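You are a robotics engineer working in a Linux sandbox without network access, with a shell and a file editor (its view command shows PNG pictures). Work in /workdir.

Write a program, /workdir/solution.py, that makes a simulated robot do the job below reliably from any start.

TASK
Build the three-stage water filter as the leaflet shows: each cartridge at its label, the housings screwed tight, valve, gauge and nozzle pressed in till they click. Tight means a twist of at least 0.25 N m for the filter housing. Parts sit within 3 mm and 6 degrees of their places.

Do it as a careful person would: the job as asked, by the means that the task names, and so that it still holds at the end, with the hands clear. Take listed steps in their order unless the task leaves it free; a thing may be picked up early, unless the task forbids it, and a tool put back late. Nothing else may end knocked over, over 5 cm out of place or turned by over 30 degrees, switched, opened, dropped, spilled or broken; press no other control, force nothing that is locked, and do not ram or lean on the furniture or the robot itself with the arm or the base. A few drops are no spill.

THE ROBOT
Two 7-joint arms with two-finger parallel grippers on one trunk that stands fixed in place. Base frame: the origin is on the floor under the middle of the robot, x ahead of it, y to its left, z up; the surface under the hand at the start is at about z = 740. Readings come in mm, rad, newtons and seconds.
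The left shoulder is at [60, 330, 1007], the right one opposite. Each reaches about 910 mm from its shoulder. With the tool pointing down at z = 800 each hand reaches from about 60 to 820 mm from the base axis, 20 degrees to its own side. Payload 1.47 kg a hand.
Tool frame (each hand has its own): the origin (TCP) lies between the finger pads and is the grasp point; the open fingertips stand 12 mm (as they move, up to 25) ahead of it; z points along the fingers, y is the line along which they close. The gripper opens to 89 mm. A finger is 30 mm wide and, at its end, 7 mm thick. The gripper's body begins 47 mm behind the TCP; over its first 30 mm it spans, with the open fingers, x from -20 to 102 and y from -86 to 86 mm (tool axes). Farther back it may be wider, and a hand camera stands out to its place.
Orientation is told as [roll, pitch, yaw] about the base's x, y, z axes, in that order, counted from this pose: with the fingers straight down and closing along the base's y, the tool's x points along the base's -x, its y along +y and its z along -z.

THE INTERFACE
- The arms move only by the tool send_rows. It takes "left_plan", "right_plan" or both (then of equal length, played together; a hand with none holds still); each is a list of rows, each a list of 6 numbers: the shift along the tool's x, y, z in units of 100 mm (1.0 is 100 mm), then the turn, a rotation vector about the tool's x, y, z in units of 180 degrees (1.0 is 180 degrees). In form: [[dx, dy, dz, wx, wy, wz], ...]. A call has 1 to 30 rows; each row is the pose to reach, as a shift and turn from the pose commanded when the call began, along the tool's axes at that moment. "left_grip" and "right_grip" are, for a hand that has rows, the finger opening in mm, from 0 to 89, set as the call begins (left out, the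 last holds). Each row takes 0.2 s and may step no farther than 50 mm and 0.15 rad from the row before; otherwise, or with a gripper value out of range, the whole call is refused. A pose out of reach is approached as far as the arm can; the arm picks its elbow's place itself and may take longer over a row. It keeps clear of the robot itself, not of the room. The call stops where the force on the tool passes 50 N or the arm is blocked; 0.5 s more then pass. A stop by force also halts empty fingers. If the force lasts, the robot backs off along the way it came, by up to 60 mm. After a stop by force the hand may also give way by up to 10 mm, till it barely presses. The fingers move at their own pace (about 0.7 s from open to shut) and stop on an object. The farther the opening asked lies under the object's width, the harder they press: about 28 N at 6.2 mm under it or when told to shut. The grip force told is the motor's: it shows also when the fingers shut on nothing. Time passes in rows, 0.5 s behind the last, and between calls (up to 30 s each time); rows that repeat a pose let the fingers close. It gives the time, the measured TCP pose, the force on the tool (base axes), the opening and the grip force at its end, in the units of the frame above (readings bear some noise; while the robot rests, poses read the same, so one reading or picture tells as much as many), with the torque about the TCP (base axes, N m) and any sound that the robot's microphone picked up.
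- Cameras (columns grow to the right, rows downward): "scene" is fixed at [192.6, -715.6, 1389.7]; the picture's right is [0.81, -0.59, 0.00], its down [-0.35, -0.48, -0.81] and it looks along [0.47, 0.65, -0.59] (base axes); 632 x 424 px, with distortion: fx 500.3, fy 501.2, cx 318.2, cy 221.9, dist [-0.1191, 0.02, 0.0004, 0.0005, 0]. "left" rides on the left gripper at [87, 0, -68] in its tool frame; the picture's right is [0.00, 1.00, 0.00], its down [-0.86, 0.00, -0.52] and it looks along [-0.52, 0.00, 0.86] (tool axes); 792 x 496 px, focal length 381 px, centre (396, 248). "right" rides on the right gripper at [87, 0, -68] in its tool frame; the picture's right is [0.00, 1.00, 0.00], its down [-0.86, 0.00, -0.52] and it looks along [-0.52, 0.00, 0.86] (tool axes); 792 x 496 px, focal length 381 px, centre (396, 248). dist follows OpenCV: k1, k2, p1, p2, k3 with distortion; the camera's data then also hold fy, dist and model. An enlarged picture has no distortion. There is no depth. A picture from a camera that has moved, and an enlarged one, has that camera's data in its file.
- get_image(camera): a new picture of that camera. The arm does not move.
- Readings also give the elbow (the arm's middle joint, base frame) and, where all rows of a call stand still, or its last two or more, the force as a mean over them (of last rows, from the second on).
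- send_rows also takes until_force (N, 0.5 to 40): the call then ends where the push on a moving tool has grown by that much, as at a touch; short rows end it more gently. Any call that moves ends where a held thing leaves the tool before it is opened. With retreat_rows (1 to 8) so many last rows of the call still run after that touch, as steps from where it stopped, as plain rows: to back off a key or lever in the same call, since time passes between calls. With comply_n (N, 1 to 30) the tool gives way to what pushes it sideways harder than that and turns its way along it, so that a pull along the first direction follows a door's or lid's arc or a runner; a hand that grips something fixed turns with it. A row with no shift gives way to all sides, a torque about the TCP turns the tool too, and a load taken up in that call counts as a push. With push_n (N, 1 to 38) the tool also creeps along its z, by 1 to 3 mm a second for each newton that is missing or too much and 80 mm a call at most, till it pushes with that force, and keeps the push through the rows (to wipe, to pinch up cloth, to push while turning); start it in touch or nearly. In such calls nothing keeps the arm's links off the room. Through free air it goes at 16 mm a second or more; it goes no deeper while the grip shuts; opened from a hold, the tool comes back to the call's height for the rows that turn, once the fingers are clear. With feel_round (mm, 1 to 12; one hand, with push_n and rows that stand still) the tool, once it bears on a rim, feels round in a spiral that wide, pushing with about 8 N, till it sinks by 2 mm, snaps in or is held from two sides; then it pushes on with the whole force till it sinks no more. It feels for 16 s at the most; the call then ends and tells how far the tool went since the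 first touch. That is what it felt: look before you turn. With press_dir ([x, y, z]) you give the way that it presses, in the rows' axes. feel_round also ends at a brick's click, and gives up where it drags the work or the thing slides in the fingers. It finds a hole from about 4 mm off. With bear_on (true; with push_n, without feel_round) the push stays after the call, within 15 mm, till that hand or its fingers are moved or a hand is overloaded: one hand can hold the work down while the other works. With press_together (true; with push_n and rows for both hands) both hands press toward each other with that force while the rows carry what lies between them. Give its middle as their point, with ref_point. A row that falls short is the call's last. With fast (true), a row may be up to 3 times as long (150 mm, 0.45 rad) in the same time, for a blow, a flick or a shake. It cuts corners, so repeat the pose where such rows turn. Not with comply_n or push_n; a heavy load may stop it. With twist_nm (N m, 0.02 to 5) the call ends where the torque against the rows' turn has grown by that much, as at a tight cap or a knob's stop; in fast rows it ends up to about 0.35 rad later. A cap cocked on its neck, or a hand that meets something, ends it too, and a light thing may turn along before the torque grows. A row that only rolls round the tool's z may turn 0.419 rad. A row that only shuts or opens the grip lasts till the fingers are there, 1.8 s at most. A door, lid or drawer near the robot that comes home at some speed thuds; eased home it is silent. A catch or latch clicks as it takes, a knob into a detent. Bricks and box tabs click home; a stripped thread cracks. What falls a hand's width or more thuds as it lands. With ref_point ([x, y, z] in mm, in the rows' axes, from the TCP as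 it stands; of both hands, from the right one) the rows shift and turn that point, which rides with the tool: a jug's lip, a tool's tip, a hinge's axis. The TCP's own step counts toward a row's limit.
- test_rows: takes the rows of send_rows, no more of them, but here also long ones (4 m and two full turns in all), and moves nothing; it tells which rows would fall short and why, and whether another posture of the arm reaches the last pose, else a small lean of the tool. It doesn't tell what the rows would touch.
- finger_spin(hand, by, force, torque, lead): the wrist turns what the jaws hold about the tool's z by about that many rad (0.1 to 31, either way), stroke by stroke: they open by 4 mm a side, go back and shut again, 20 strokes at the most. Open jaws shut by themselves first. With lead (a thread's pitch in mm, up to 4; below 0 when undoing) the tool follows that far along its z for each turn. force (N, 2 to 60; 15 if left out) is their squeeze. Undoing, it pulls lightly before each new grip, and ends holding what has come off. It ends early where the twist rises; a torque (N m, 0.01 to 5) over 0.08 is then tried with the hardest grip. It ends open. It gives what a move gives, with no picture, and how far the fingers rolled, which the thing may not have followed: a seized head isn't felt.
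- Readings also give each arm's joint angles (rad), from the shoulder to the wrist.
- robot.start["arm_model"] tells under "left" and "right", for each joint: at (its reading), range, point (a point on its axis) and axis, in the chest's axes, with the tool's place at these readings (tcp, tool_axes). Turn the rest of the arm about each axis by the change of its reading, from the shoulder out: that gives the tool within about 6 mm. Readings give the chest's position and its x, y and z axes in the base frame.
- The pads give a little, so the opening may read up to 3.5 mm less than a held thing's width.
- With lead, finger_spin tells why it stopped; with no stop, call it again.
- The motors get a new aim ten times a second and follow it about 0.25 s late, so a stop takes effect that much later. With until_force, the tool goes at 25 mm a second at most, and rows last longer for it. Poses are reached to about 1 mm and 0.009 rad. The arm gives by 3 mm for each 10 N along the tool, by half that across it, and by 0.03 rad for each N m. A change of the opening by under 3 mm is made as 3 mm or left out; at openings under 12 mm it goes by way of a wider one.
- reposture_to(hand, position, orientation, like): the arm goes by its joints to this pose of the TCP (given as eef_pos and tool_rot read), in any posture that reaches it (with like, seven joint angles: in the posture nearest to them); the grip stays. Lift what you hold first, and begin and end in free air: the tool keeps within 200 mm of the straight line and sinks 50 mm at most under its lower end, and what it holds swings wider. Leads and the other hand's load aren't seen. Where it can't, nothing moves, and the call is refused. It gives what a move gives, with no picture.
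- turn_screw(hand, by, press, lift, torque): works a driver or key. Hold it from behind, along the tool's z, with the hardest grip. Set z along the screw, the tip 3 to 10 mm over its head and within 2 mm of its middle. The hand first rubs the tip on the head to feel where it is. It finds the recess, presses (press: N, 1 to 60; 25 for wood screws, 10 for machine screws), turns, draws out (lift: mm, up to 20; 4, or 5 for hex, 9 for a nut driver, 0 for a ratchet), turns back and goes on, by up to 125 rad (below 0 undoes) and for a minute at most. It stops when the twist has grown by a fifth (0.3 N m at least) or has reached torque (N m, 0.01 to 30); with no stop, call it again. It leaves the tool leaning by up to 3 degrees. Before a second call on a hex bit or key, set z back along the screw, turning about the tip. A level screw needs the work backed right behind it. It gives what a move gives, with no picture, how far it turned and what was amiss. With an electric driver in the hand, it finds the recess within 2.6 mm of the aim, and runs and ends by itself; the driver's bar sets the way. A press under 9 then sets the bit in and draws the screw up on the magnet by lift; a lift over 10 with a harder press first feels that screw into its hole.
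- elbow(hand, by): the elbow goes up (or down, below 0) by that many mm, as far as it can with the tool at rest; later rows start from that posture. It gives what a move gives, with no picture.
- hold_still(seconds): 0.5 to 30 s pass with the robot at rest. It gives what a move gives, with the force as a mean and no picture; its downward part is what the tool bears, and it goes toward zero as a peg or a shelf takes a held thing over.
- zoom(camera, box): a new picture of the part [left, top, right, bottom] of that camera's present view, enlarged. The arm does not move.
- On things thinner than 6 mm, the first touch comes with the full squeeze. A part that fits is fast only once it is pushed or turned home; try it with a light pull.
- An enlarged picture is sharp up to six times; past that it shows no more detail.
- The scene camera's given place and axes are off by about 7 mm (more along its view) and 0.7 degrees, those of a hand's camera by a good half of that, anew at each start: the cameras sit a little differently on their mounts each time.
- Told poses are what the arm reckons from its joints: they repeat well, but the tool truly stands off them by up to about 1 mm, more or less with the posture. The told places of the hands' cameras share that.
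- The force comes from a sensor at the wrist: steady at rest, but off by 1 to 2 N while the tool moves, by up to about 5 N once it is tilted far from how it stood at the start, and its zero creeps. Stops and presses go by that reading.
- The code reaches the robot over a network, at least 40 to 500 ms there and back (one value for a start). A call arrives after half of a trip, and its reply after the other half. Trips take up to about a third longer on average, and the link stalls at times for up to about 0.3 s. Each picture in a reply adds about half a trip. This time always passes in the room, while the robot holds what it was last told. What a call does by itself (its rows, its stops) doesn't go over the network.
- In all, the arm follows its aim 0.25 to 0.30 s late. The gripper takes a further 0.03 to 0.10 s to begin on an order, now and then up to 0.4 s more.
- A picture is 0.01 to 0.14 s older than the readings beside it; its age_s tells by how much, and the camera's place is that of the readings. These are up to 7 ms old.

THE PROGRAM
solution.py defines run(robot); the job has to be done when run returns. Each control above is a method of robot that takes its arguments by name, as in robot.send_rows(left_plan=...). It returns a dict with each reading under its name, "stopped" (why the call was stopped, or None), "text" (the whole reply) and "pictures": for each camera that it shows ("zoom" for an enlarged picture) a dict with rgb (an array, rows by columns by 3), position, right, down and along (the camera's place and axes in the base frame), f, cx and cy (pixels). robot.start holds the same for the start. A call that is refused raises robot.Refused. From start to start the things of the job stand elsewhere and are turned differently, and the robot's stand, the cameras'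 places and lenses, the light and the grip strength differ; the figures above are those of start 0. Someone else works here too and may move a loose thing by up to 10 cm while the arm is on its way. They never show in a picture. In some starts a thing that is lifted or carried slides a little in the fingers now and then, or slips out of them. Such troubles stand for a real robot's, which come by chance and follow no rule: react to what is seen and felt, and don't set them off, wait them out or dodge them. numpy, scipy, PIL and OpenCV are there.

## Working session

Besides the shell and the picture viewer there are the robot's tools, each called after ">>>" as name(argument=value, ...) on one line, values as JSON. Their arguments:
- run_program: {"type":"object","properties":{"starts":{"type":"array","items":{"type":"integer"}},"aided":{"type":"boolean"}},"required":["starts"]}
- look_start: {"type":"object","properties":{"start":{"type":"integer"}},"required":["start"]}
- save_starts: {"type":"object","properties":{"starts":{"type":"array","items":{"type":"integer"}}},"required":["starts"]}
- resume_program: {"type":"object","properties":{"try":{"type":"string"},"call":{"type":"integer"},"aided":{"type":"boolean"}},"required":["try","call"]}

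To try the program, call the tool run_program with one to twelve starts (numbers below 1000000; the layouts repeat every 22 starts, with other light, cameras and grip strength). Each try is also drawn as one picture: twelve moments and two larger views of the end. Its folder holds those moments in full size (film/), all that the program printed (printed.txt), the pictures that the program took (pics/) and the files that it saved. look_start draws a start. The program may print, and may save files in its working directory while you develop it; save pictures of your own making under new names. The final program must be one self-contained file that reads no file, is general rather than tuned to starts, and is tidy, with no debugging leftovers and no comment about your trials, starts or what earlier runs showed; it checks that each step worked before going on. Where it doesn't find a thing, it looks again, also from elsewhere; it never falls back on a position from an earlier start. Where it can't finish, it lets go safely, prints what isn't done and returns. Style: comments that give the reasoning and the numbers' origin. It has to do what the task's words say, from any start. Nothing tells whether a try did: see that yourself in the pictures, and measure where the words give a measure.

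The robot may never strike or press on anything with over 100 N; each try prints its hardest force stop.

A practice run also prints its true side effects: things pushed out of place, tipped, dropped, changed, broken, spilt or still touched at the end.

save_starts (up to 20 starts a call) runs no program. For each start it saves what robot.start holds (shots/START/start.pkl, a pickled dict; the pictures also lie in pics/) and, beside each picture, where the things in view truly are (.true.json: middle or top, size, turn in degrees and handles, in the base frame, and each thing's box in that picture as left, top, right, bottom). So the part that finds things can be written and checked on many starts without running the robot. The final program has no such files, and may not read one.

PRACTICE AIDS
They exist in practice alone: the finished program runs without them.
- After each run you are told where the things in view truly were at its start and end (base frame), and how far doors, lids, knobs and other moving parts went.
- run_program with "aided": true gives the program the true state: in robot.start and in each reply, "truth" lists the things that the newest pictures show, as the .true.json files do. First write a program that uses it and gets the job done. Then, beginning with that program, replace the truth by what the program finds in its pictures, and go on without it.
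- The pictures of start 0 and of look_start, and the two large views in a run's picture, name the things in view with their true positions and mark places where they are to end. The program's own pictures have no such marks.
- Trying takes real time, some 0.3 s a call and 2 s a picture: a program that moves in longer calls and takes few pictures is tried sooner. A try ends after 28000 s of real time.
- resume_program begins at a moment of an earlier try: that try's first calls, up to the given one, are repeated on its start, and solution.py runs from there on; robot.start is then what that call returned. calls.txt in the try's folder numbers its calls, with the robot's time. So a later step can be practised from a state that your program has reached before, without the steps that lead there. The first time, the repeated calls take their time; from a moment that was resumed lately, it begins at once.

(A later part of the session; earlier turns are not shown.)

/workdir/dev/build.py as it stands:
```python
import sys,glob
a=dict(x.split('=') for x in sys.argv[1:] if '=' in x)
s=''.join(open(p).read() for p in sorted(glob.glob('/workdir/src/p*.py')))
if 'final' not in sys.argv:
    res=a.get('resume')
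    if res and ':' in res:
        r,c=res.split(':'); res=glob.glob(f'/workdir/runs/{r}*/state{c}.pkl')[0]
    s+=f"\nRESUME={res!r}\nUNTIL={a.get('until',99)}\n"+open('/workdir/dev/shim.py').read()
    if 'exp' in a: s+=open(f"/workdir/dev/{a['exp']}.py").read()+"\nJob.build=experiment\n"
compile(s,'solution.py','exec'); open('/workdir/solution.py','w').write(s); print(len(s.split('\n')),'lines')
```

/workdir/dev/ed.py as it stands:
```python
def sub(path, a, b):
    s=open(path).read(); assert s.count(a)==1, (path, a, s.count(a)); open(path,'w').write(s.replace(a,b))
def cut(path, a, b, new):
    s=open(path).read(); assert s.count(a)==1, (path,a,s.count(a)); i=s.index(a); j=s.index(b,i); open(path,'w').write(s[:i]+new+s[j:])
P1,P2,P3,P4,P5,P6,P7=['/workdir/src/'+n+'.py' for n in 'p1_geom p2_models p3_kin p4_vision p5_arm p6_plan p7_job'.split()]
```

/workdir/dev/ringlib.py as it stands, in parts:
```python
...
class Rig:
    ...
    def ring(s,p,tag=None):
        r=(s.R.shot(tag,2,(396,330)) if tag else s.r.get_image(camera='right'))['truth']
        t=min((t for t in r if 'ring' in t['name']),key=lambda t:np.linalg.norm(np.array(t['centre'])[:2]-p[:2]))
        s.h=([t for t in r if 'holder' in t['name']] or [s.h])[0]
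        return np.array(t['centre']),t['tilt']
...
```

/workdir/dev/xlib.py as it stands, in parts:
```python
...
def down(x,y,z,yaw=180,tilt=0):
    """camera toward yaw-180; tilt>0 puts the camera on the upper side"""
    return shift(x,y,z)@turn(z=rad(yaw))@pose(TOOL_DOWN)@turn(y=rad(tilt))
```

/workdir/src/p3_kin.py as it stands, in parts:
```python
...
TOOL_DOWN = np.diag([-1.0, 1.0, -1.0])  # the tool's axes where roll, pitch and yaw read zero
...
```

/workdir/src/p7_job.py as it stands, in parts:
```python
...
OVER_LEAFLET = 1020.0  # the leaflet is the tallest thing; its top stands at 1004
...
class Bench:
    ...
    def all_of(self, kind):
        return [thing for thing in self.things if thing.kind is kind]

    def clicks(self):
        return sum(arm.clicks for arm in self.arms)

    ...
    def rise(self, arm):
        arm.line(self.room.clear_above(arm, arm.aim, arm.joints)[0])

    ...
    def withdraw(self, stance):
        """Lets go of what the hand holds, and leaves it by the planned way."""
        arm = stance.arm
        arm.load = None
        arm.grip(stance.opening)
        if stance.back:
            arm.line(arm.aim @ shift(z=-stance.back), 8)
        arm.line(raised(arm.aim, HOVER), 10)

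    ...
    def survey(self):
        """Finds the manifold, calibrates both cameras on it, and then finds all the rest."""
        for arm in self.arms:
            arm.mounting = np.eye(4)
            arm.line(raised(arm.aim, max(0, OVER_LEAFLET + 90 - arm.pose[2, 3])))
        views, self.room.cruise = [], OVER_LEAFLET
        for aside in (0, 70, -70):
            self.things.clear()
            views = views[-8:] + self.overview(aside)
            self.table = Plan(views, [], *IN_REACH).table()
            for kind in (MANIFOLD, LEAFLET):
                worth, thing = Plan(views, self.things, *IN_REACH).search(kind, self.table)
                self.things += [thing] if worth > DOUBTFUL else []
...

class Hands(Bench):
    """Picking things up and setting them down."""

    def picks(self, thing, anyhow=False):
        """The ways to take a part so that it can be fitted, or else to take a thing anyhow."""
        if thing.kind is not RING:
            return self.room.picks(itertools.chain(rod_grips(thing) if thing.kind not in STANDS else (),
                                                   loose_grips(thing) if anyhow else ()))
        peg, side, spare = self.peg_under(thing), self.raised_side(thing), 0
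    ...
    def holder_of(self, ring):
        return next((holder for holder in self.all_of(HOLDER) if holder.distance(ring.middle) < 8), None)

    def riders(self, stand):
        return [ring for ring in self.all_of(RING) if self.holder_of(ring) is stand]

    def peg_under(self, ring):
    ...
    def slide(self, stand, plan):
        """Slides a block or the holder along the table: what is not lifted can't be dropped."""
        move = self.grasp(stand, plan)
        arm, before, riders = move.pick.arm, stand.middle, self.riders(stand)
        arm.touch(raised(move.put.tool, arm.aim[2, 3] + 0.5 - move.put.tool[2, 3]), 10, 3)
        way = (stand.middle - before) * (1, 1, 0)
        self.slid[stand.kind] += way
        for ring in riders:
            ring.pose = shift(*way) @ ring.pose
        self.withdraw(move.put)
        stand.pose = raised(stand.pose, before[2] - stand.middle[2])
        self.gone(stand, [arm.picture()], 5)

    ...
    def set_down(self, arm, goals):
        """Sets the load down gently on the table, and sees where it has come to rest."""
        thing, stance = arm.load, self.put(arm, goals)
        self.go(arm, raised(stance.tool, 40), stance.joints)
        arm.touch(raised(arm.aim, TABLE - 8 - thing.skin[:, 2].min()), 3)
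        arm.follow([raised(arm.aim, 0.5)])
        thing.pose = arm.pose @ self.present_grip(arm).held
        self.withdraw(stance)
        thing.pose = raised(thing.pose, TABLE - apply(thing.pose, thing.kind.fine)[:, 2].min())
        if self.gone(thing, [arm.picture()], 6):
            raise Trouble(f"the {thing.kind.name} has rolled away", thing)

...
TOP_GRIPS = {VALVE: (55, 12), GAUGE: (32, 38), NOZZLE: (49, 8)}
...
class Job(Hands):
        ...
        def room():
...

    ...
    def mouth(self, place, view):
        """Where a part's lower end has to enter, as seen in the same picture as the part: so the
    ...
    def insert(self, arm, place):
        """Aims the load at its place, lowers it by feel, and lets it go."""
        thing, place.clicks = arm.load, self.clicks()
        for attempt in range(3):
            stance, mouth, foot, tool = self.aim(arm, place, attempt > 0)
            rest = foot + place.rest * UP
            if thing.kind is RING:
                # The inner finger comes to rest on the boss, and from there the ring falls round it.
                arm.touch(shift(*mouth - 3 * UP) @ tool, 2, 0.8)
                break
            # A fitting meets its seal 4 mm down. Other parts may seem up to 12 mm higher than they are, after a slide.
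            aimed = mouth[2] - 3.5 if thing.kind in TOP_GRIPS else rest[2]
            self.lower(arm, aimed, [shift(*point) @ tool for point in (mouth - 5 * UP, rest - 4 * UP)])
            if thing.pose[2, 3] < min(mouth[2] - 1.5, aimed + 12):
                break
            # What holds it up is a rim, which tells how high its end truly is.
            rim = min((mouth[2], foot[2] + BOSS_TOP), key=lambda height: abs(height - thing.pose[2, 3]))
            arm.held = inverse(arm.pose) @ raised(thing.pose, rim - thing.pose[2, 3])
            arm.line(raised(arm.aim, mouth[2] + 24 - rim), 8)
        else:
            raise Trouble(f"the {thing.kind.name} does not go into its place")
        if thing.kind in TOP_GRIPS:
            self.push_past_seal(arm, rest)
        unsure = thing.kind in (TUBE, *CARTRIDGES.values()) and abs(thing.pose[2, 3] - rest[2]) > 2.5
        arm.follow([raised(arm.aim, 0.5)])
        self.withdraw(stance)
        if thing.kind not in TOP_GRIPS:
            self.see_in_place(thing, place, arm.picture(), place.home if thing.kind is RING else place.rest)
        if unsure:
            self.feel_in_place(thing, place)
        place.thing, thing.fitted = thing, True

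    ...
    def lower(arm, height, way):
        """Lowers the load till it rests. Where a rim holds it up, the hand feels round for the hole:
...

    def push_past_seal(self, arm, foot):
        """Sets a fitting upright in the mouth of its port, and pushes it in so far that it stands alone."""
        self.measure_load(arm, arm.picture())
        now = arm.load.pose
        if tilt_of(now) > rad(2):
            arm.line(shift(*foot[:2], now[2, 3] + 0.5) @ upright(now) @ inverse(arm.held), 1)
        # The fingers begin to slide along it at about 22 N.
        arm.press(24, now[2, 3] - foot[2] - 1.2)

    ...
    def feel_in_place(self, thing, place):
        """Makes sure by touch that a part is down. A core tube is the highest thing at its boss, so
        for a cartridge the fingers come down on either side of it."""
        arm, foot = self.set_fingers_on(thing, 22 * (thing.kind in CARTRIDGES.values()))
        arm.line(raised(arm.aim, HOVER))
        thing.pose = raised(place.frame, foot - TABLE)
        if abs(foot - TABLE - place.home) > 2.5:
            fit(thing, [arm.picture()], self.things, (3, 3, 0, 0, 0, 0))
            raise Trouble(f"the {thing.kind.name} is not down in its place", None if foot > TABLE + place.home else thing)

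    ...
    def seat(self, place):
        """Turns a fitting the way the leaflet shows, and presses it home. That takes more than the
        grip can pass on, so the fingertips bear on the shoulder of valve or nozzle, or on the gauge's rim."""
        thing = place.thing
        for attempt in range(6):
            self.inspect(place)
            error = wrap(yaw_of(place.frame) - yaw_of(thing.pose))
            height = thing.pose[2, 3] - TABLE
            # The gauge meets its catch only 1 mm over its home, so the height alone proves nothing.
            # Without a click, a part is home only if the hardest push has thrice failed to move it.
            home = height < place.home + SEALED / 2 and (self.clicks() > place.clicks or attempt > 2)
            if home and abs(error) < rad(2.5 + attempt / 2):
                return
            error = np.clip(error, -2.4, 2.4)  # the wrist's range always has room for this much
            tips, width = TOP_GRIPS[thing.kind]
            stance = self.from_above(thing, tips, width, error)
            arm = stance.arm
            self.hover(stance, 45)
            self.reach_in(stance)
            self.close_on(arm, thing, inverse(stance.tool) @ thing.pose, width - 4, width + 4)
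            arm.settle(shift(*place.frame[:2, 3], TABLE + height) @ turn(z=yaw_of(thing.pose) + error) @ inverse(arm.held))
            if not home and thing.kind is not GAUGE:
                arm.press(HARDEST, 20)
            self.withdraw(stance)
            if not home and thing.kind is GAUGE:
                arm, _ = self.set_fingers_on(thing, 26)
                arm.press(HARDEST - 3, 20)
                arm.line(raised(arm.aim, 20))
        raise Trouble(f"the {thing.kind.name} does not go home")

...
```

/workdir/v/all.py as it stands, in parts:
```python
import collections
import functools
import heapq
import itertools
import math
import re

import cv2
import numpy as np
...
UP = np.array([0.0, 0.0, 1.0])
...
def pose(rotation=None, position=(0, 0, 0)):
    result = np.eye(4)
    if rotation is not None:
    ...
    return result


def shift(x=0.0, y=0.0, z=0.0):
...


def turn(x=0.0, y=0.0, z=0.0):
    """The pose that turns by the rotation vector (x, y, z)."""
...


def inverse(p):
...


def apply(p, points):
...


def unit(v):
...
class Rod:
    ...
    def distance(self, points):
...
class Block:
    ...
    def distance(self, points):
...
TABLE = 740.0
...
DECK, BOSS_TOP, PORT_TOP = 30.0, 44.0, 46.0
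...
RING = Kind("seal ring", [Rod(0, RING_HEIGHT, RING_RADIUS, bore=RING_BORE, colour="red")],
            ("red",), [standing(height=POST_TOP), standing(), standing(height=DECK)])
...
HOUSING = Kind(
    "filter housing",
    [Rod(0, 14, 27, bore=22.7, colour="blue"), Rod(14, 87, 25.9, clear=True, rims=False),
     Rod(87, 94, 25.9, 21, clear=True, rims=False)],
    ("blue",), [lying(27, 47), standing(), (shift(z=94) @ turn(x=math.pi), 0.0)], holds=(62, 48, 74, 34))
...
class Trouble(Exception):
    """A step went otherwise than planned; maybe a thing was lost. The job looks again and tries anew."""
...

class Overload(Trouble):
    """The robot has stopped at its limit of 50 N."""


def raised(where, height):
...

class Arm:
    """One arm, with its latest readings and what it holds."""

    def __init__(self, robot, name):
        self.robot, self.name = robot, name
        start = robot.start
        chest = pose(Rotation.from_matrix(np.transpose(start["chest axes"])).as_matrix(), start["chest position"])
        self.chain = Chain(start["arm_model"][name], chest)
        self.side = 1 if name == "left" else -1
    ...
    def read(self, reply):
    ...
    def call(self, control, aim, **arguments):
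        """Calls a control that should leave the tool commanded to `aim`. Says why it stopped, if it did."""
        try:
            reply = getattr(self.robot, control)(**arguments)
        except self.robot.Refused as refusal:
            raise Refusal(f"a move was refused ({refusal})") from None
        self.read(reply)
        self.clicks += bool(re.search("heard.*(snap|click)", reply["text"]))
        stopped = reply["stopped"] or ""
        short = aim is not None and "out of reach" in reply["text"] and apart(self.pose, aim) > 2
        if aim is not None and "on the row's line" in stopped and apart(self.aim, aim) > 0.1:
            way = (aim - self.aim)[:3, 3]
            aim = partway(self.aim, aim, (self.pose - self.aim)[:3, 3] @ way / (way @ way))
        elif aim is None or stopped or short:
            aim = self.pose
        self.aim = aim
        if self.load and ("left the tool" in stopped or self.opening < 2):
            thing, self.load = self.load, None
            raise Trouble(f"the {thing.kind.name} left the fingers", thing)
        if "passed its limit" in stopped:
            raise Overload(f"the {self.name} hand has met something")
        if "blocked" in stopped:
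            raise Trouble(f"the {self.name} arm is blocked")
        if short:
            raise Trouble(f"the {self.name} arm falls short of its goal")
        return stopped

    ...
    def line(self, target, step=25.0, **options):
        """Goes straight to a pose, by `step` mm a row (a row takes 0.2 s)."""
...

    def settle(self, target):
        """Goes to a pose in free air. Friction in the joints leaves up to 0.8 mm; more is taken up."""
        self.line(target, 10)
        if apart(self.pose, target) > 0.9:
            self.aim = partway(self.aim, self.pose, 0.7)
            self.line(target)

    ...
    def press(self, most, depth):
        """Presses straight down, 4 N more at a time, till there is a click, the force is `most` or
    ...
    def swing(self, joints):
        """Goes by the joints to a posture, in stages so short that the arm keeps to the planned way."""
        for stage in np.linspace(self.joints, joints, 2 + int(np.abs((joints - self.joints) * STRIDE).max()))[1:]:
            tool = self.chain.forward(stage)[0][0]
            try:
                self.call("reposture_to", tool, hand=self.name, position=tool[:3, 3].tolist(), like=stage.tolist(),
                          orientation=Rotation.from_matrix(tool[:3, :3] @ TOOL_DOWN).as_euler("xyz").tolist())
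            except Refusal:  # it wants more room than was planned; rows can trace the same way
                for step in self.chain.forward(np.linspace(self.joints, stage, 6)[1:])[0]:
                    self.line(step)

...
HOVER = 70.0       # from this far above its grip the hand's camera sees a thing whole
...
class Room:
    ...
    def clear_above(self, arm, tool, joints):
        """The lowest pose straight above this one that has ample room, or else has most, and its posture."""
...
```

```bash
cd /workdir && cat > /tmp/e.py <<'EOF'
exec(open('/workdir/dev/ed.py').read())
# 1: a fitting is let go only once it has sunk
cut(P7,'''            # A fitting meets its seal 4 mm down.''','''        unsure = thing.kind''','''            # A fitting meets its seal 4 mm down. Other parts may seem up to 12 mm higher than they are, after a slide.
            aimed = mouth[2] - 3.5 if fitting else rest[2]
            self.lower(arm, aimed, [shift(*point) @ tool for point in (mouth - 5 * UP, rest - 4 * UP)])
            entered = thing.pose[2, 3] < min(mouth[2] - 1.5, aimed + 12)
            if entered and fitting:
                # Only a push tells the seal, which yields, from the port's rim. The grip passes on some 22 N.
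                self.push_past_seal(arm, rest, 18 + 4 * attempt)
                entered = thing.pose[2, 3] < mouth[2] - 6
            if entered:
                break
            # What holds it up is a rim, which tells how high its end truly is.
            rims = [mouth[2], foot[2] + BOSS_TOP] if thing.kind is HOUSING else [mouth[2]]
            rim = min(rims, key=lambda height: abs(height - thing.pose[2, 3]))
            arm.held = inverse(arm.pose) @ raised(thing.pose, rim - thing.pose[2, 3])
            arm.ascend(mouth[2] + 24 - rim, 8)
        else:
            raise Trouble(f"the {thing.kind.name} does not go into its place")
''')
sub(P7,'''        thing, place.clicks = arm.load, self.clicks()
''','''        thing, fitting, place.clicks = arm.load, place.kind in TOP_GRIPS, self.clicks()
''')
sub(P7,'''        if thing.kind not in TOP_GRIPS:
            self.see_in_place''','''        if not fitting:
            self.see_in_place''')
sub(P7,'def push_past_seal(self, arm, foot):','def push_past_seal(self, arm, foot, force):')
sub(P7,'''        # The fingers begin to slide along it at about 22 N.
        arm.press(24, now''','''        arm.press(force, now''')
# 2: rising may fall short
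sub(P5,'''class Overload(Trouble):''','''class Shortfall(Trouble):
    """The goal of a move lay out of the arm's reach."""


class Overload(Trouble):''')
sub(P5,'raise Trouble(f"the {self.name} arm falls short','raise Shortfall(f"the {self.name} arm falls short')
sub(P5,'''    def settle(self, target):''','''    def ascend(self, height, step=25.0):
        """Goes straight up, or as far up as the arm reaches."""
        with contextlib.suppress(Shortfall):
            self.line(raised(self.aim, height), step)

    def settle(self, target):''')
sub(P1,'import collections\n','import collections\nimport contextlib\n')
sub(P7,"arm.line(raised(arm.aim, HOVER), 10)","arm.ascend(HOVER, 10)")
sub(P7,"        arm.line(raised(arm.aim, HOVER))\n","        arm.ascend(HOVER)\n")
sub(P7,"arm.line(raised(arm.aim, 20))","arm.ascend(20)")
sub(P7,"arm.line(self.room.clear_above(arm, arm.aim, arm.joints)[0])","arm.ascend((self.room.clear_above(arm, arm.aim, arm.joints)[0] - arm.aim)[2, 3])")
sub(P7,"arm.line(raised(arm.aim, max(0, OVER_LEAFLET + 90 - arm.pose[2, 3])))","arm.ascend(max(0, OVER_LEAFLET + 90 - arm.pose[2, 3]))")
# 3: riders
sub(P7,'''        return [ring for ring in self.all_of(RING) if self.holder_of(ring) is stand]
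''','''        """The parts that lie on a stand or stick in it."""
        return [thing for thing in self.things if thing is not stand
                and (self.holder_of(thing) is stand if thing.kind is RING else stand.distance(thing.skin).min() < -4)]
''')
sub(P7,'''        for ring in riders:
            ring.pose = shift(*way) @ ring.pose
''','''        for rider in riders:
            rider.pose = shift(*way) @ rider.pose
''')
# 4: level
sub(P7,'''        thing.pose = raised(thing.pose, TABLE - apply(thing.pose, thing.kind.fine)[:, 2].min())
        if self.gone''','''        thing.pose = at_rest(thing)
        if self.gone''')
sub(P7,'''class Hands(Bench):''','''def at_rest(thing):
    """The pose into which a thing settles on the table, with its axis upright or level."""
    axis = thing.pose[:3, 2]
    settled = unit(axis * ((0, 0, 1) if abs(axis[2]) > 0.7 else (1, 1, 0)))
    where = shift(*thing.middle) @ turn(*np.cross(axis, settled)) @ shift(*-thing.middle) @ thing.pose
    return raised(where, TABLE - apply(where, thing.kind.fine)[:, 2].min())


class Hands(Bench):''')
# 6
sub(P5,'''            try:
                self.call("reposture_to", tool, hand=self.name, position=tool[:3, 3].tolist(), like=stage.tolist(),
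                          orientation=Rotation.from_matrix(tool[:3, :3] @ TOOL_DOWN).as_euler("xyz").tolist())
''','''            try:
                self.call("reposture_to", tool, hand=self.name, position=tool[:3, 3].tolist(), like=stage.tolist(),
                          orientation=told_angles(tool))
''')
sub(P5,'''class Arm:''','''def told_angles(tool):
    """The roll, pitch and yaw of a tool pose. With the fingers level they are not unique, but any will do."""
    with warnings.catch_warnings():
        warnings.simplefilter("ignore")
        return Rotation.from_matrix(tool[:3, :3] @ TOOL_DOWN).as_euler("xyz").tolist()


class Arm:''')
sub(P1,'import re\n','import re\nimport warnings\n')
EOF
python3 /tmp/e.py && python3 dev/build.py && cat src/p3_kin.py src/p4_vision.py
```

```text
2408 lines
# ---------------------------------------------------------------------------
# The arms: kinematics, and the commands of the robot in base-frame poses.
# ---------------------------------------------------------------------------

TOOL_DOWN = np.diag([-1.0, 1.0, -1.0])  # the tool's axes where roll, pitch and yaw read zero
JOINT_RESERVE = 0.1    # plans stay this far from the joints' ends, to leave room for corrections
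LEAST_EASE = 0.1       # reached with the elbow some 10 mm short of its full stretch
WRIST_BEND = (-1.2, 2.3)  # joint 6: beyond these the hand folds onto the forearm
WILLING = np.array([1, 1, 0.3, 1, 0.6, 1, 1])  # joint 3 swings the elbow aside, so it is spared


def axis_turns(axis, angles):
    """Rotation matrices about one axis, by Rodrigues' formula."""
    x, y, z = axis
    k = np.array([[0, -z, y], [z, 0, -x], [-y, x, 0]])
    return np.eye(3) + np.sin(angles)[:, None, None] * k + (1 - np.cos(angles))[:, None, None] * (k @ k)


class Chain:
    """The kinematics of one arm, for many postures at once."""

    def __init__(self, model, chest):
        self.zero, self.limits = np.array(model["at"]), np.array(model["range"])
        self.points = apply(chest, model["point"])
        self.axes = unit(np.array(model["axis"]) @ chest[:3, :3].T)
        self.tool = chest @ pose(Rotation.from_matrix(np.array(model["tool_axes"]).T).as_matrix(), model["tcp"])
        self.shoulder = self.points[0]

    def forward(self, joints):
        """The tool's poses, and a point on and the direction of each joint's axis."""
        joints = np.atleast_2d(joints)
        frames = np.tile(np.eye(4), (len(joints), 1, 1))
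        points, axes = [], []
        for i, (point, axis) in enumerate(zip(self.points, self.axes)):
            points.append(frames[:, :3, :3] @ point + frames[:, :3, 3])
            axes.append(frames[:, :3, :3] @ axis)
            frames[:, :3, :3] = frames[:, :3, :3] @ axis_turns(axis, joints[:, i] - self.zero[i])
            frames[:, :3, 3] = points[-1] - frames[:, :3, :3] @ point
        return frames @ self.tool, np.stack(points, 1), np.stack(axes, 1)

    def slopes(self, joints):
        """The tool's poses and how each joint moves it; 300 mm weigh as much as one radian."""
        tools, points, axes = self.forward(joints)
        return tools, np.concatenate([np.cross(axes, tools[:, None, :3, 3] - points) / 300, axes], 2)

    def solve(self, targets, seeds=None):
        """Postures for tool poses, and which of them are fit for use."""
        targets = np.reshape(targets, (-1, 4, 4))
        joints = self.first_guess(targets) if seeds is None else np.array(np.broadcast_to(seeds, (len(targets), 7)))
        busy = np.arange(len(targets))
        for _ in range(30):
            tools, slopes = self.slopes(joints[busy])
            error = np.hstack([(targets[busy, :3, 3] - tools[:, :3, 3]) / 300, Rotation.from_matrix(
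                targets[busy, :3, :3] @ tools[:, :3, :3].transpose(0, 2, 1)).as_rotvec()])
            far = np.linalg.norm(error, axis=1) > 1e-3
            busy = busy[far]
            if not len(busy):
                break
            slopes = slopes[far] * WILLING[:, None]
            step = WILLING * np.linalg.solve(slopes @ slopes.transpose(0, 2, 1) + 1e-3 * np.eye(7),
                                             slopes @ error[far, :, None])[..., 0]
            joints[busy] += step / np.maximum(1, np.abs(step).max(1, keepdims=True) / 0.4)
            joints[busy, 3] = np.maximum(joints[busy, 3], 0.4)
        if seeds is None:
            joints[:, 6] = wrap(joints[:, 6])
        good = ((joints > self.limits[:, 0] + JOINT_RESERVE) & (joints < self.limits[:, 1] - JOINT_RESERVE)).all(1)
        good &= (joints[:, 5] > WRIST_BEND[0]) & (joints[:, 5] < WRIST_BEND[1])
        good &= self.ease(joints) > LEAST_EASE
        good[busy] = False
        return joints, good

    def first_guess(self, targets):
        """The elbow straight above the line from shoulder to wrist, far from the table."""
        wrist = targets[:, :3, 3] - 250 * targets[:, :3, 2] - self.shoulder
        joints = np.tile([0, 0.3, 0, 1.5, 0, 1.2, 0], (len(targets), 1)).astype(float)
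        joints[:, 0] = np.arctan2(wrist[:, 1], wrist[:, 0]) * self.axes[0, 2]
        # The last joint only rolls the tool, so it is set at once and not searched for.
        tools, _, axes = self.forward(joints)
        joints[:, 6] = np.arctan2((np.cross(tools[:, :3, 0], targets[:, :3, 0]) * axes[:, 6]).sum(1),
                                  (tools[:, :3, 0] * targets[:, :3, 0]).sum(1))
        return joints

    def can_roll(self, joints, angle):
        """Whether the last joint has the range to turn a hanging tool so far about the vertical."""
        rolled = joints[6] + angle * self.forward(joints)[2][0, 6, 2]
        return self.limits[6, 0] + JOINT_RESERVE < rolled < self.limits[6, 1] - JOINT_RESERVE

    def ease(self, joints):
        """How readily the tool moves in its hardest direction: zero in a singular posture."""
        return np.linalg.svd(self.slopes(joints)[1], compute_uv=False)[:, -1]

# ---------------------------------------------------------------------------
# Seeing. Colours suggest where a thing may be; its model's edges, matched with
# the edges in the pictures, then say whether and exactly where it is there.
# ---------------------------------------------------------------------------

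FAINT = 5.0  # grey levels per pixel: an edge this steep counts half; the grain makes about 1.5
TRIALS = np.random.default_rng(0).normal(size=(2500, 6)) * (np.arange(2500) > 0)[:, None]
USUAL_CAST = np.float32((1.03, 1, 0.91))  # of the table under the room's warm light
CELL = 4.0   # mm, of the plan of the table on which colours are gathered


def ramp(values, zero, one):
    return np.clip((values - zero) / (one - zero), 0, 1)


def twist(x):
    return shift(*x[:3]) @ turn(*x[3:])


class View:
    """One picture of a hand's camera."""

    def __init__(self, picture, arm):
        self.arm, self.tool, self.opening = arm, arm.pose, round(arm.opening)
        axes = np.column_stack([picture[name] for name in ("right", "down", "along")])
        self.told = pose(Rotation.from_matrix(axes).as_matrix(), picture["position"])
        self.focal, self.centre = picture["f"], np.array([picture["cx"], picture["cy"]]) - 0.5
        rgb = cv2.GaussianBlur(picture["rgb"].astype(np.float32), (0, 0), 0.8)
        # Most of what is not strongly coloured is the grey table, which gives light and colour cast away.
        rgb /= USUAL_CAST
        some = rgb[::4, ::4].reshape(-1, 3)
        plain = some[(some.min(1) > 0.78 * some.max(1)) & (some.max(1) > 70)]
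        rgb /= np.median(plain, axis=0) if len(plain) > 300 else 130
        self.size = rgb.shape[1::-1]
        self.colours = self.sort_colours(rgb)
        grey = rgb.mean(2, keepdims=True)
        vivid = 75 * (grey + 1.5 * (rgb - grey))  # edges between colours are trusted more than those of shadows
        self.slopes = [cv2.Sobel(vivid, -1, *order, scale=1 / 8) for order in ((1, 0), (0, 1))]
        self.align()

    @staticmethod
    def sort_colours(rgb):
        """How well each pixel passes for each colour. The table is (1, 1, 1); the bounds are
        those between which the parts stay from deep shade to glare."""
        light = rgb.mean(2)
        warm, cold = ((rgb[..., i] - rgb[..., 1]) / (3 * light + 0.1) for i in (0, 2))
        hue, depth = np.degrees(np.arctan2(cold, warm)), np.hypot(warm, cold)
        plain = ramp(depth, 0.09, 0.05)
        contrast = cv2.morphologyEx(light, cv2.MORPH_GRADIENT, np.ones((5, 5)))
        streaks = cv2.dilate(cv2.morphologyEx(light, cv2.MORPH_TOPHAT, np.ones((11, 11))), np.ones((3, 3)))

        def hues(low, high, least):
            return ramp(hue, low - 7, low) * ramp(hue, high + 7, high) * ramp(depth, least / 2, least)

        colours = {"blue": hues(95, 145, 0.11), "red": hues(-15, 12, 0.13), "orange": hues(-50, -24, 0.2),
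                   "wood": hues(-64, -32, 0.07) * ramp(depth, 0.26, 0.19), "brass": hues(-78, -55, 0.18),
                   "white": plain * ramp(light, 1.1, 1.35), "dark": plain * ramp(light, 0.85, 0.6),
                   "busy": plain * ramp(contrast, 0.15, 0.45), "gleam": plain * ramp(streaks, 0.1, 0.35),
                   "pink": ramp(warm, 0, 0.15), "table": ramp(depth, 0.07, 0.04) * ramp(light, 0.3, 0.5)}
        return {name: (255 * share).astype(np.uint8) for name, share in colours.items()}

    def align(self):
        """Takes on the camera's mounting as it is known now."""
        self.frame = self.told @ self.arm.mounting
        self.back, self.eye = inverse(self.frame), self.frame[:3, 3]
        self.free = 1 - self.outline(fingers(self.opening), self.tool, 4)

    def project(self, points):
        local = apply(self.back, points)
        return self.centre + self.focal * local[..., :2] / np.maximum(local[..., 2:], 1), local[..., 2]

    def outline(self, solids, where, margin):
        """The pixels that solids cover, and `margin` pixels round them."""
        mask = np.zeros(self.size[::-1], np.uint8)
        for solid in solids:
            pixels, depth = self.project(apply(where, solid.edges(apply(inverse(where), self.eye), 6)[0]))
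            if (depth > 10).sum() > 2:
                cv2.fillConvexPoly(mask, cv2.convexHull(pixels[depth > 10].round().astype(np.int32)), 1)
        return cv2.dilate(mask, np.ones((2 * margin + 1,) * 2))

    def sample(self, image, pixels):
        pixels = np.float32(pixels).reshape(len(pixels), -1, 2)
        return cv2.remap(image, pixels, None, cv2.INTER_LINEAR)

    def sees(self, points, things=()):
        pixels, depth = self.project(points)
        seen = (depth > 20) & (pixels > 4).all(1) & (pixels < np.array(self.size) - 5).all(1)
        seen[seen] = self.free[tuple(pixels[seen, ::-1].round().astype(int).T)] > 0
        for thing in things:
            seen[seen] = ~thing.hides(points[seen], self.eye)
        return seen

    def on_plan(self, image, height, corner, cells):
        """An image of this view as it falls on a level plane, in cells from `corner` on."""
        lens = np.array([[self.focal, 0, self.centre[0]], [0, self.focal, self.centre[1]], [0, 0, 1]])
        plane = np.array([[CELL, 0, corner[0]], [0, CELL, corner[1]], [0, 0, height], [0, 0, 1]])
        return cv2.warpPerspective(image, lens @ self.back[:3] @ plane, tuple(cells),
                                   flags=cv2.WARP_INVERSE_MAP | cv2.INTER_LINEAR)


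class Edges:
    """A thing's visible edges in one view, and what the picture shows across each of their points."""

    def __init__(self, thing, view, others):
        self.view = view
        pixel = np.linalg.norm(thing.middle - view.eye) / view.focal
        step = max(1.5, thing.kind.radius / 40, 3 * pixel)
        points, tangents = visible_edges(thing.kind.solids, apply(inverse(thing.pose), view.eye), step)
        points = apply(thing.pose, points)
        seen = view.sees(points, others)
        self.points, tangents = points[seen], tangents[seen] @ thing.pose[:3, :3].T
        self.pixels, depth = view.project(self.points)
        motion = (view.focal * view.back[:2, :3] - (self.pixels - view.centre)[..., None] * view.back[2, :3])
        motion /= depth[:, None, None]
        self.normals = unit((motion @ tangents[..., None])[..., 0])[:, ::-1] * (1, -1)
        self.pixels_per_mm = (self.normals[:, None] @ motion)[:, 0]

    def slopes(self, frame):
        """By how many pixels each point moves across its edge with a twist in the given frame."""
        linear = self.pixels_per_mm @ frame[:3, :3]
        return np.hstack([linear, np.cross(apply(inverse(frame), self.points), linear)])

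    def crests(self, reach):
        """For each point and each pixel up to `reach` across its edge: how clear an edge runs
        there alongside it (0 to 1), and its exact distance."""
        offsets = np.arange(-reach - 1, reach + 2)
        if not len(self.points):
            return np.zeros((2, 0, 2 * reach + 1))
        spots = self.pixels[:, None] + offsets[:, None] * self.normals[:, None]
        gx, gy = (self.view.sample(image, spots) for image in self.view.slopes)
        nx, ny = self.normals.T[..., None, None]
        across = np.linalg.norm(gx * nx + gy * ny, axis=2)
        steep = np.maximum(across - 2 * np.linalg.norm(gx * ny - gy * nx, axis=2), 0)[:, 1:-1]
        before, here, after = across[:, :-2], across[:, 1:-1], across[:, 2:]
        clear = ((here >= before) & (here > after)) * steep ** 2 / (steep ** 2 + FAINT ** 2)
        return clear, offsets[1:-1] + np.clip((after - before) / np.maximum(4 * here - 2 * (before + after), 1e-6), -0.5, 0.5)

    def nearest(self, reach):
        """The distance to the best edge within `reach` of each point, and its weight."""
        clear, distance = self.crests(reach)
        best = (clear * np.exp(-0.5 * (distance / (0.6 * reach)) ** 2)).argmax(1)[:, None]
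        return np.take_along_axis(distance, best, 1)[:, 0], np.take_along_axis(clear, best, 1)[:, 0]


def best_views(thing, views, others, count=3):
    """The views that show a thing largest."""
    some = thing.skin[::len(thing.kind.skin) // 30]
    worth = [view.sees(some, others).mean() / np.linalg.norm(thing.middle - view.eye) for view in views]
    return [views[i] for i in np.argsort(worth)[::-1][:count] if worth[i] > 0.3 * max(worth)]


def robust_step(slopes, distances, weights, so_far, scale):
    """A least-squares step, in units of the prior's spread, that ignores stray edges. As the
    errors of neighbouring points go together, each counts as if it were 2 pixels unsure."""
    step = np.zeros(len(so_far))
    for _ in range(5):
        weighted = slopes.T * weights / (1 + ((distances - slopes @ step) / scale) ** 2) / 2 ** 2
        step = np.linalg.solve(weighted @ slopes + np.eye(len(step)), weighted @ distances - so_far)
    return step


def colour_shares(thing, views, others, frame=np.eye(4), twists=np.zeros((1, 6))):
    """How much of its telling colours a thing would show after each of some small twists."""
    shares = []
    for colour, points in thing.kind.marks(thing.pose).items():
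        seen = [view.sees(points, others if colour in thing.kind.spots else [thing, *others]) for view in views]
        if np.sum(seen) > 5:
            local = apply(inverse(frame), points)
            moved = apply(frame, local + twists[:, None, :3] + np.cross(twists[:, None, 3:], local))
            shares.append(np.hstack([view.sample(view.colours[colour], view.project(moved[:, some])[0])
                                     for view, some in zip(views, seen) if some.any()]).mean(1) / 255)
    return np.mean(shares, 0) if shares else np.full(len(twists), 0.1)


def weigh(kind, edges, colours):
    """One figure from the two kinds of evidence. Chrome mirrors the table, so its outline says less
    than its gleam."""
    trust = 0.4 if "gleam" in kind.spots else 1
    return np.maximum(edges, 0) ** trust * colours ** (1.5 - trust)


def fit(thing, views, others, doubt, frame=None, rough=False):
    """Moves a thing's pose onto its edges and colours in the views. `doubt` is the spread of the
    pose so far, as a twist in `frame` (if left out: the base's axes, at the thing's middle)."""
    frame = shift(*thing.middle) if frame is None else frame
    start, doubt, total = inverse(frame) @ thing.pose, np.array(doubt, float), np.zeros(6)
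    others = [other for other in others if other is not thing]
    # First all points vote on many trial poses: that is not misled by highlights and stripes.
    for share, reach in ((1, 0),) if rough else ((1, 0), (0.35, 0), (0, 3), (0, 2)):
        edges = [Edges(thing, view, others) for view in views]
        if sum(len(e.points) for e in edges) < 10:
            return
        centre = frame @ shift(*total[:3] * doubt[:3])
        slopes = np.vstack([e.slopes(centre) for e in edges]) * doubt
        if share:
            blur = share * np.percentile(np.linalg.norm(slopes, axis=1), 80)
            reach = int(min(2.5 * blur, 50)) + 2
            clear = np.vstack([e.crests(reach)[0] for e in edges])
            width = max(1.5, 0.3 * blur)
            votes = grey_dilation(clear, structure=-(np.arange(-int(width), int(width) + 1)[None] / (width + 1)) ** 2)
            trials = share * TRIALS[:700 if rough else None] * (doubt > 0)
            few = slice(None, None, len(slopes) // 250 + 1)
            places = np.clip(np.rint(slopes[few] @ trials.T).astype(int) + reach, 0, 2 * reach)
            tally = weigh(thing.kind, np.take_along_axis(votes[few], places, 1).mean(0),
                          colour_shares(thing, views, others, centre, trials * doubt) + 0.05)
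            total = total + trials[(tally * (1 - 0.008 * ((total + trials) ** 2).sum(1))).argmax()]
        else:
            distances, weights = (np.concatenate(part) for part in zip(*(e.nearest(reach) for e in edges)))
            total = total + robust_step(slopes, distances, weights, total, reach / 3)
        thing.pose = frame @ twist(total * doubt) @ start


def support(thing, views, others):
    """For each point on a thing's edges that is in sight, how well the views bear it out (0 to 1)."""
    others = [other for other in others if other is not thing]
    found = [Edges(thing, view, others).nearest(3) for view in views]
    return np.array([share for distances, weights in found for share in weights * ramp(np.abs(distances), 2.5, 1)])


def edge_share(thing, views, others):
    shares = support(thing, views, others)
    return shares.mean() if len(shares) > 15 else 0.0


def merit(thing, views, others):
    """How well the views bear a thing out, from 0 to 1."""
    others = [other for other in others if other is not thing]
    return weigh(thing.kind, edge_share(thing, views, others), colour_shares(thing, views, others)[0])


def dial_turn(gauge, views):
    """By how much a gauge is turned from its pose so far. Its red needle rests on the dial's zero.
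    The needle is thinner than a pixel's blur, so it only tinges the white."""
    angles = np.radians(np.arange(360))
    needle = np.array([(r, 0, 44) for r in range(4, 13)]) @ axis_turns(UP, angles + NEEDLE).transpose(0, 2, 1)
    tinge = sum(view.sample(view.colours["pink"], view.project(apply(gauge.pose, needle))[0]).mean(1) for view in views)
    peak = np.maximum(tinge - (tinge.max() + np.median(tinge)) / 2, 0)
    return np.angle(peak @ np.exp(1j * angles))


def calibrate(arms, manifold, views):
    """Finds how the hands' cameras really sit, from views of the manifold from several sides.
    The priors are the 4 mm and 0.4 degrees by which their mountings are said to be off."""
    doubt = np.array([(4, 4, 4, 0.007, 0.007, 0.007)] * len(arms) + [(10, 10, 0, 0, 0, 0.03)])
    total, frame = np.zeros(doubt.size), manifold.pose
    for reach in (16, 12, 8, 6, 4, 3, 2, 2):
        edges = [Edges(manifold, view, ()) for view in views]
        slopes = np.vstack([np.hstack([-e.slopes(e.view.frame) * (e.view.arm is arm) for arm in arms]
                                      + [e.slopes(manifold.pose)]) for e in edges])
        distances, weights = (np.concatenate(part) for part in zip(*(e.nearest(reach) for e in edges)))
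        total += robust_step(slopes * doubt.ravel(), distances, weights, total, reach / 3)
        twists = total.reshape(-1, 6) * doubt
        manifold.pose = frame @ twist(twists[-1])
        for arm, error in zip(arms, twists):
            arm.mounting = twist(error)
        for view in views:
            view.align()


class Plan:
    """The colours that several views show over a part of the table, seen from above."""

    def __init__(self, views, known, low, high):
        self.views, self.known = views, known
        self.corner = np.array(low, float)
        self.cells = np.ceil((np.array(high) - low) / CELL).astype(int)
        self.pictures, self.levels = {}, {}

    def unexplained(self, view, colour):
        """The pixels of a colour, leaving out those that known things account for."""
        if (view, colour) not in self.pictures:
            counts = view.free.copy()
            for thing in self.known:
                solids = [s for s in thing.kind.solids if s.colour == colour or colour in ("busy", "gleam") and s.colour != "wood"
                          or thing.kind in (LEAFLET, RING) and colour != "wood"]
                if solids:
                    counts &= 1 - view.outline(solids, thing.pose, 3)
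            self.pictures[view, colour] = np.dstack([view.colours[colour] * counts / np.float32(255), counts])
        return self.pictures[view, colour]

    def share(self, colour, height):
        """For each cell, the share of the views that show a colour at that height above it."""
        level = 8 * round(height / 8)
        if (colour, level) not in self.levels:
            both = sum(view.on_plan(self.unexplained(view, colour), level, self.corner, self.cells) for view in self.views)
            self.levels[colour, level] = both[..., 0] / (both[..., 1] + 0.3)
        return self.levels[colour, level]

    def table(self):
        """The outline of the table's top, the largest grey patch, less a rim of 40 mm."""
        grey = cv2.morphologyEx(np.uint8(self.share("table", TABLE) > 0.55), cv2.MORPH_OPEN, np.ones((7, 7)))
        patch = max(cv2.findContours(grey, cv2.RETR_EXTERNAL, cv2.CHAIN_APPROX_SIMPLE)[0], key=cv2.contourArea)
        top = cv2.erode(cv2.fillConvexPoly(0 * grey, cv2.convexHull(patch), 1), np.ones((21, 21)), borderValue=0)
        return np.float32(cv2.convexHull(cv2.findNonZero(top))[:, 0] * CELL + self.corner)

    def suspects(self, kind, rest, period, table):
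        """Poses in one kind of rest at which a thing's colours show, the likeliest first."""
        allowed = np.zeros(self.cells[::-1], np.uint8)
        cv2.fillConvexPoly(allowed, np.int32((table - self.corner) / CELL), 1)
        found, marks = [], kind.marks(shift(z=TABLE) @ rest)
        for yaw in np.arange(0, period - 0.01, rad(5 if kind.radius > 100 else 15)) if period else (0,):
            tally = allowed
            for colour, points in marks.items():
                points = apply(turn(z=yaw), points)
                tally = tally * sum(np.roll(self.share(colour, z), (-round(y / CELL), -round(x / CELL)), (0, 1))
                                    for x, y, z in points) / len(points)
            rows, columns = np.nonzero((tally == cv2.dilate(tally, np.ones((7, 7)))) & (tally > 0.2 * tally.max()))
            found += [(tally[r, c], (c, r), yaw) for r, c in zip(rows, columns)]
        for _, cell, yaw in sorted(found, reverse=True)[:150]:
            yield shift(*self.corner + CELL * np.array(cell), TABLE) @ turn(z=yaw) @ rest

    def possible(self, thing, propped):
        """Whether a thing would have something to rest on, and not be inside another."""
        skin = thing.skin
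        gaps = np.array([other.distance(skin) for other in self.known] + [skin[:, 2] - TABLE])
        resting = gaps[:-1].min() < 7 if propped else gaps.min() < 4
        return resting and (gaps < -2).mean(1).max() < 0.35 and (gaps[:-1] < 1).mean(1).max(initial=0) < 0.45

    def search(self, kind, table, fallen=False):
        """The best match for a kind of thing that is not one of the known things, and its merit.
        A thing that may have fallen is also looked for on top of the others, and leaning on them."""
        holder, seats = SEATS.get(kind, (None, ()))
        seated = self.best(kind, [([thing.pose @ seat for thing in self.known if thing.kind is holder for seat in seats], 0)])
        if seated[0] > 0.2:
            return seated
        level = self.best(kind, [(self.suspects(kind, rest, period, table), period) for rest, period in kind.rests])
        level = level if level[0] > seated[0] else seated
        if not fallen or level[0] > 0.5 or not kind.propped:
            return level
        propped = self.best(kind, [(self.suspects(kind, rest, 2 * math.pi, table), 1) for rest in kind.propped], True)
        return propped if propped[0] > level[0] + 0.05 else level

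    def best(self, kind, groups, propped=False):
        tried = []
        for poses, period in groups:
            turning = (0.03 if kind.radius > 100 else 0.12) * bool(period)
            doubt = np.array((5, 5, 4 * propped, 0.12 * propped, 0.12 * propped, turning))
            things = (thing for thing in (Thing(kind, where) for where in poses) if self.possible(thing, propped))
            for thing in itertools.islice(things, 16 if period and not propped else 8):
                views = best_views(thing, self.views, self.known, 2 + propped)
                fit(thing, views, self.known, doubt, rough=True)
                tried.append((merit(thing, views, self.known), thing, doubt))
        best = 0, None
        for _, thing, doubt in sorted(tried, key=lambda entry: -entry[0])[:5]:
            views = best_views(thing, self.views, self.known, 4)
            fit(thing, views, self.known, doubt * (0.8 if propped else 0.45))
            if self.possible(thing, propped):
                best = max(best, (merit(thing, views, self.known), thing), key=lambda pair: pair[0])
        return best
```

>>> run_program(starts=[130,116], aided=true)

```text
start 130: the program ran to its end; ended at 1863 s after 732 calls; force stops 0; side effects: none; picture: runs/050_start130/film.png
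truly, at the start (base frame, mm): seal ring middle [492.0, -217.0, 760.0], turned -91.0 degrees; core tube middle [661.0, -331.0, 790.0], turned -94.0 degrees; sediment cartridge middle [752.0, 259.0, 776.0], turned -34.0 degrees; seal ring middle [582.0, -219.0, 760.0], turned -91.0 degrees; core tube middle [710.0, -335.0, 790.0], turned -94.0 degrees; carbon cartridge middle [749.0, 354.0, 776.0], turned -75.0 degrees; seal ring middle [672.0, -221.0, 760.0], turned -91.0 degrees; core tube middle [760.0, -338.0, 790.0], turned -94.0 degrees; resin cartridge middle [416.0, 293.0, 776.0], turned -132.0 degrees; filter housing middle [605.0, 591.0, 767.0], turned -168.0 degrees; filter housing middle [654.0, 428.0, 767.0], turned -52.0 degrees; filter housing middle [728.0, 539.0, 767.0], turned -168.0 degrees; inlet valve middle [739.0, 147.0, 748.0], turned 14.0 degrees; pressure gauge middle [864.0, 61.0, 762.0], turned 163.0 degrees; outlet nozzle middle [735.0, -95.0, 747.0], turned -20.0 degrees
truly, at the end (base frame, mm): seal ring middle [639.0, 158.0, 772.0], turned -102.0 degrees; core tube middle [640.0, 158.0, 814.0], turned -150.0 degrees; sediment cartridge middle [639.0, 158.0, 820.0], turned 116.0 degrees; carbon cartridge middle [640.0, 69.0, 820.0], turned -105.0 degrees; seal ring middle [639.0, 69.0, 772.0], turned -123.0 degrees; core tube middle [640.0, 70.0, 814.0], turned -60.0 degrees; resin cartridge middle [640.0, -17.0, 820.0], turned 116.0 degrees; filter housing middle [640.0, 70.0, 821.0], turned 61.0 degrees; filter housing middle [640.0, -18.0, 821.0], turned 48.0 degrees; filter housing middle [640.0, 158.0, 821.0], turned -108.0 degrees; inlet valve middle [608.0, 238.0, 804.0], turned -91.0 degrees; pressure gauge middle [672.0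, 238.0, 794.0], turned -92.0 degrees; outlet nozzle middle [640.0, -108.0, 813.0], turned -90.0 degrees
[292] Trying again, as the resin cartridge left the fingers.
[732] END calls 732 t 1863 cpu 157 pics 114

start 116: the program ran to its end; ended at 2033 s after 856 calls; force stops 0; side effects: none; picture: runs/050_start116/film.png
truly, at the start (base frame, mm): seal ring middle [510.0, -369.0, 760.0], turned -88.0 degrees; core tube middle [685.0, -469.0, 790.0], turned -122.0 degrees; sediment cartridge middle [743.0, 202.0, 776.0], turned 95.0 degrees; seal ring middle [600.0, -365.0, 760.0], turned -88.0 degrees; core tube middle [728.0, -495.0, 790.0], turned -122.0 degrees; carbon cartridge middle [742.0, 107.0, 776.0], turned 166.0 degrees; seal ring middle [690.0, -362.0, 760.0], turned -88.0 degrees; core tube middle [770.0, -522.0, 790.0], turned -122.0 degrees; resin cartridge middle [490.0, 117.0, 776.0], turned -117.0 degrees; filter housing middle [519.0, 351.0, 767.0], turned 32.0 degrees; filter housing middle [634.0, 308.0, 767.0], turned 38.0 degrees; filter housing middle [725.0, 352.0, 767.0], turned -168.0 degrees; inlet valve middle [859.0, -177.0, 748.0], turned 28.0 degrees; pressure gauge middle [742.0, -147.0, 762.0], turned -137.0 degrees; outlet nozzle middle [690.0, -318.0, 751.0], turned -125.0 degrees; seal holder middle [600.0, -365.0, 750.0], turned -88.0 degrees
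truly, at the end (base frame, mm): seal ring middle [640.0, -168.0, 772.0], turned -14.0 degrees; sediment cartridge middle [641.0, 7.0, 820.0], turned 77.0 degrees; seal ring middle [641.0, -80.0, 772.0], turned -51.0 degrees; core tube middle [640.0, -80.0, 814.0], turned -135.0 degrees; carbon cartridge middle [640.0, -80.0, 820.0], turned 86.0 degrees; seal ring middle [640.0, 8.0, 772.0], turned -127.0 degrees; core tube middle [640.0, 7.0, 814.0], turned -76.0 degrees; resin cartridge middle [640.0, -168.0, 820.0], turned -97.0 degrees; filter housing middle [640.0, 8.0, 821.0], turned -11.0 degrees; filter housing middle [640.0, -168.0, 821.0], turned -63.0 degrees; filter housing middle [640.0, -80.0, 821.0], turned 10.0 degrees; inlet valve middle [608.0, 88.0, 804.0], turned -88.0 degrees; pressure gauge middle [672.0, 88.0, 794.0], turned -93.0 degrees; outlet nozzle middle [640.0, -258.0, 813.0], turned -90.0 degrees
[282] Trying again, as the carbon cartridge seems not to be where it was.
[477] Trying again, as the inlet valve left the fingers.
[605] Trying again, as the pressure gauge is held so that it can't be set down.
[616] Trying again, as the pressure gauge has rolled away.
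[641] Trying again, as the pressure gauge is held so that it can't be set down.
[856] END calls 856 t 2033 cpu 345 pics 130
```

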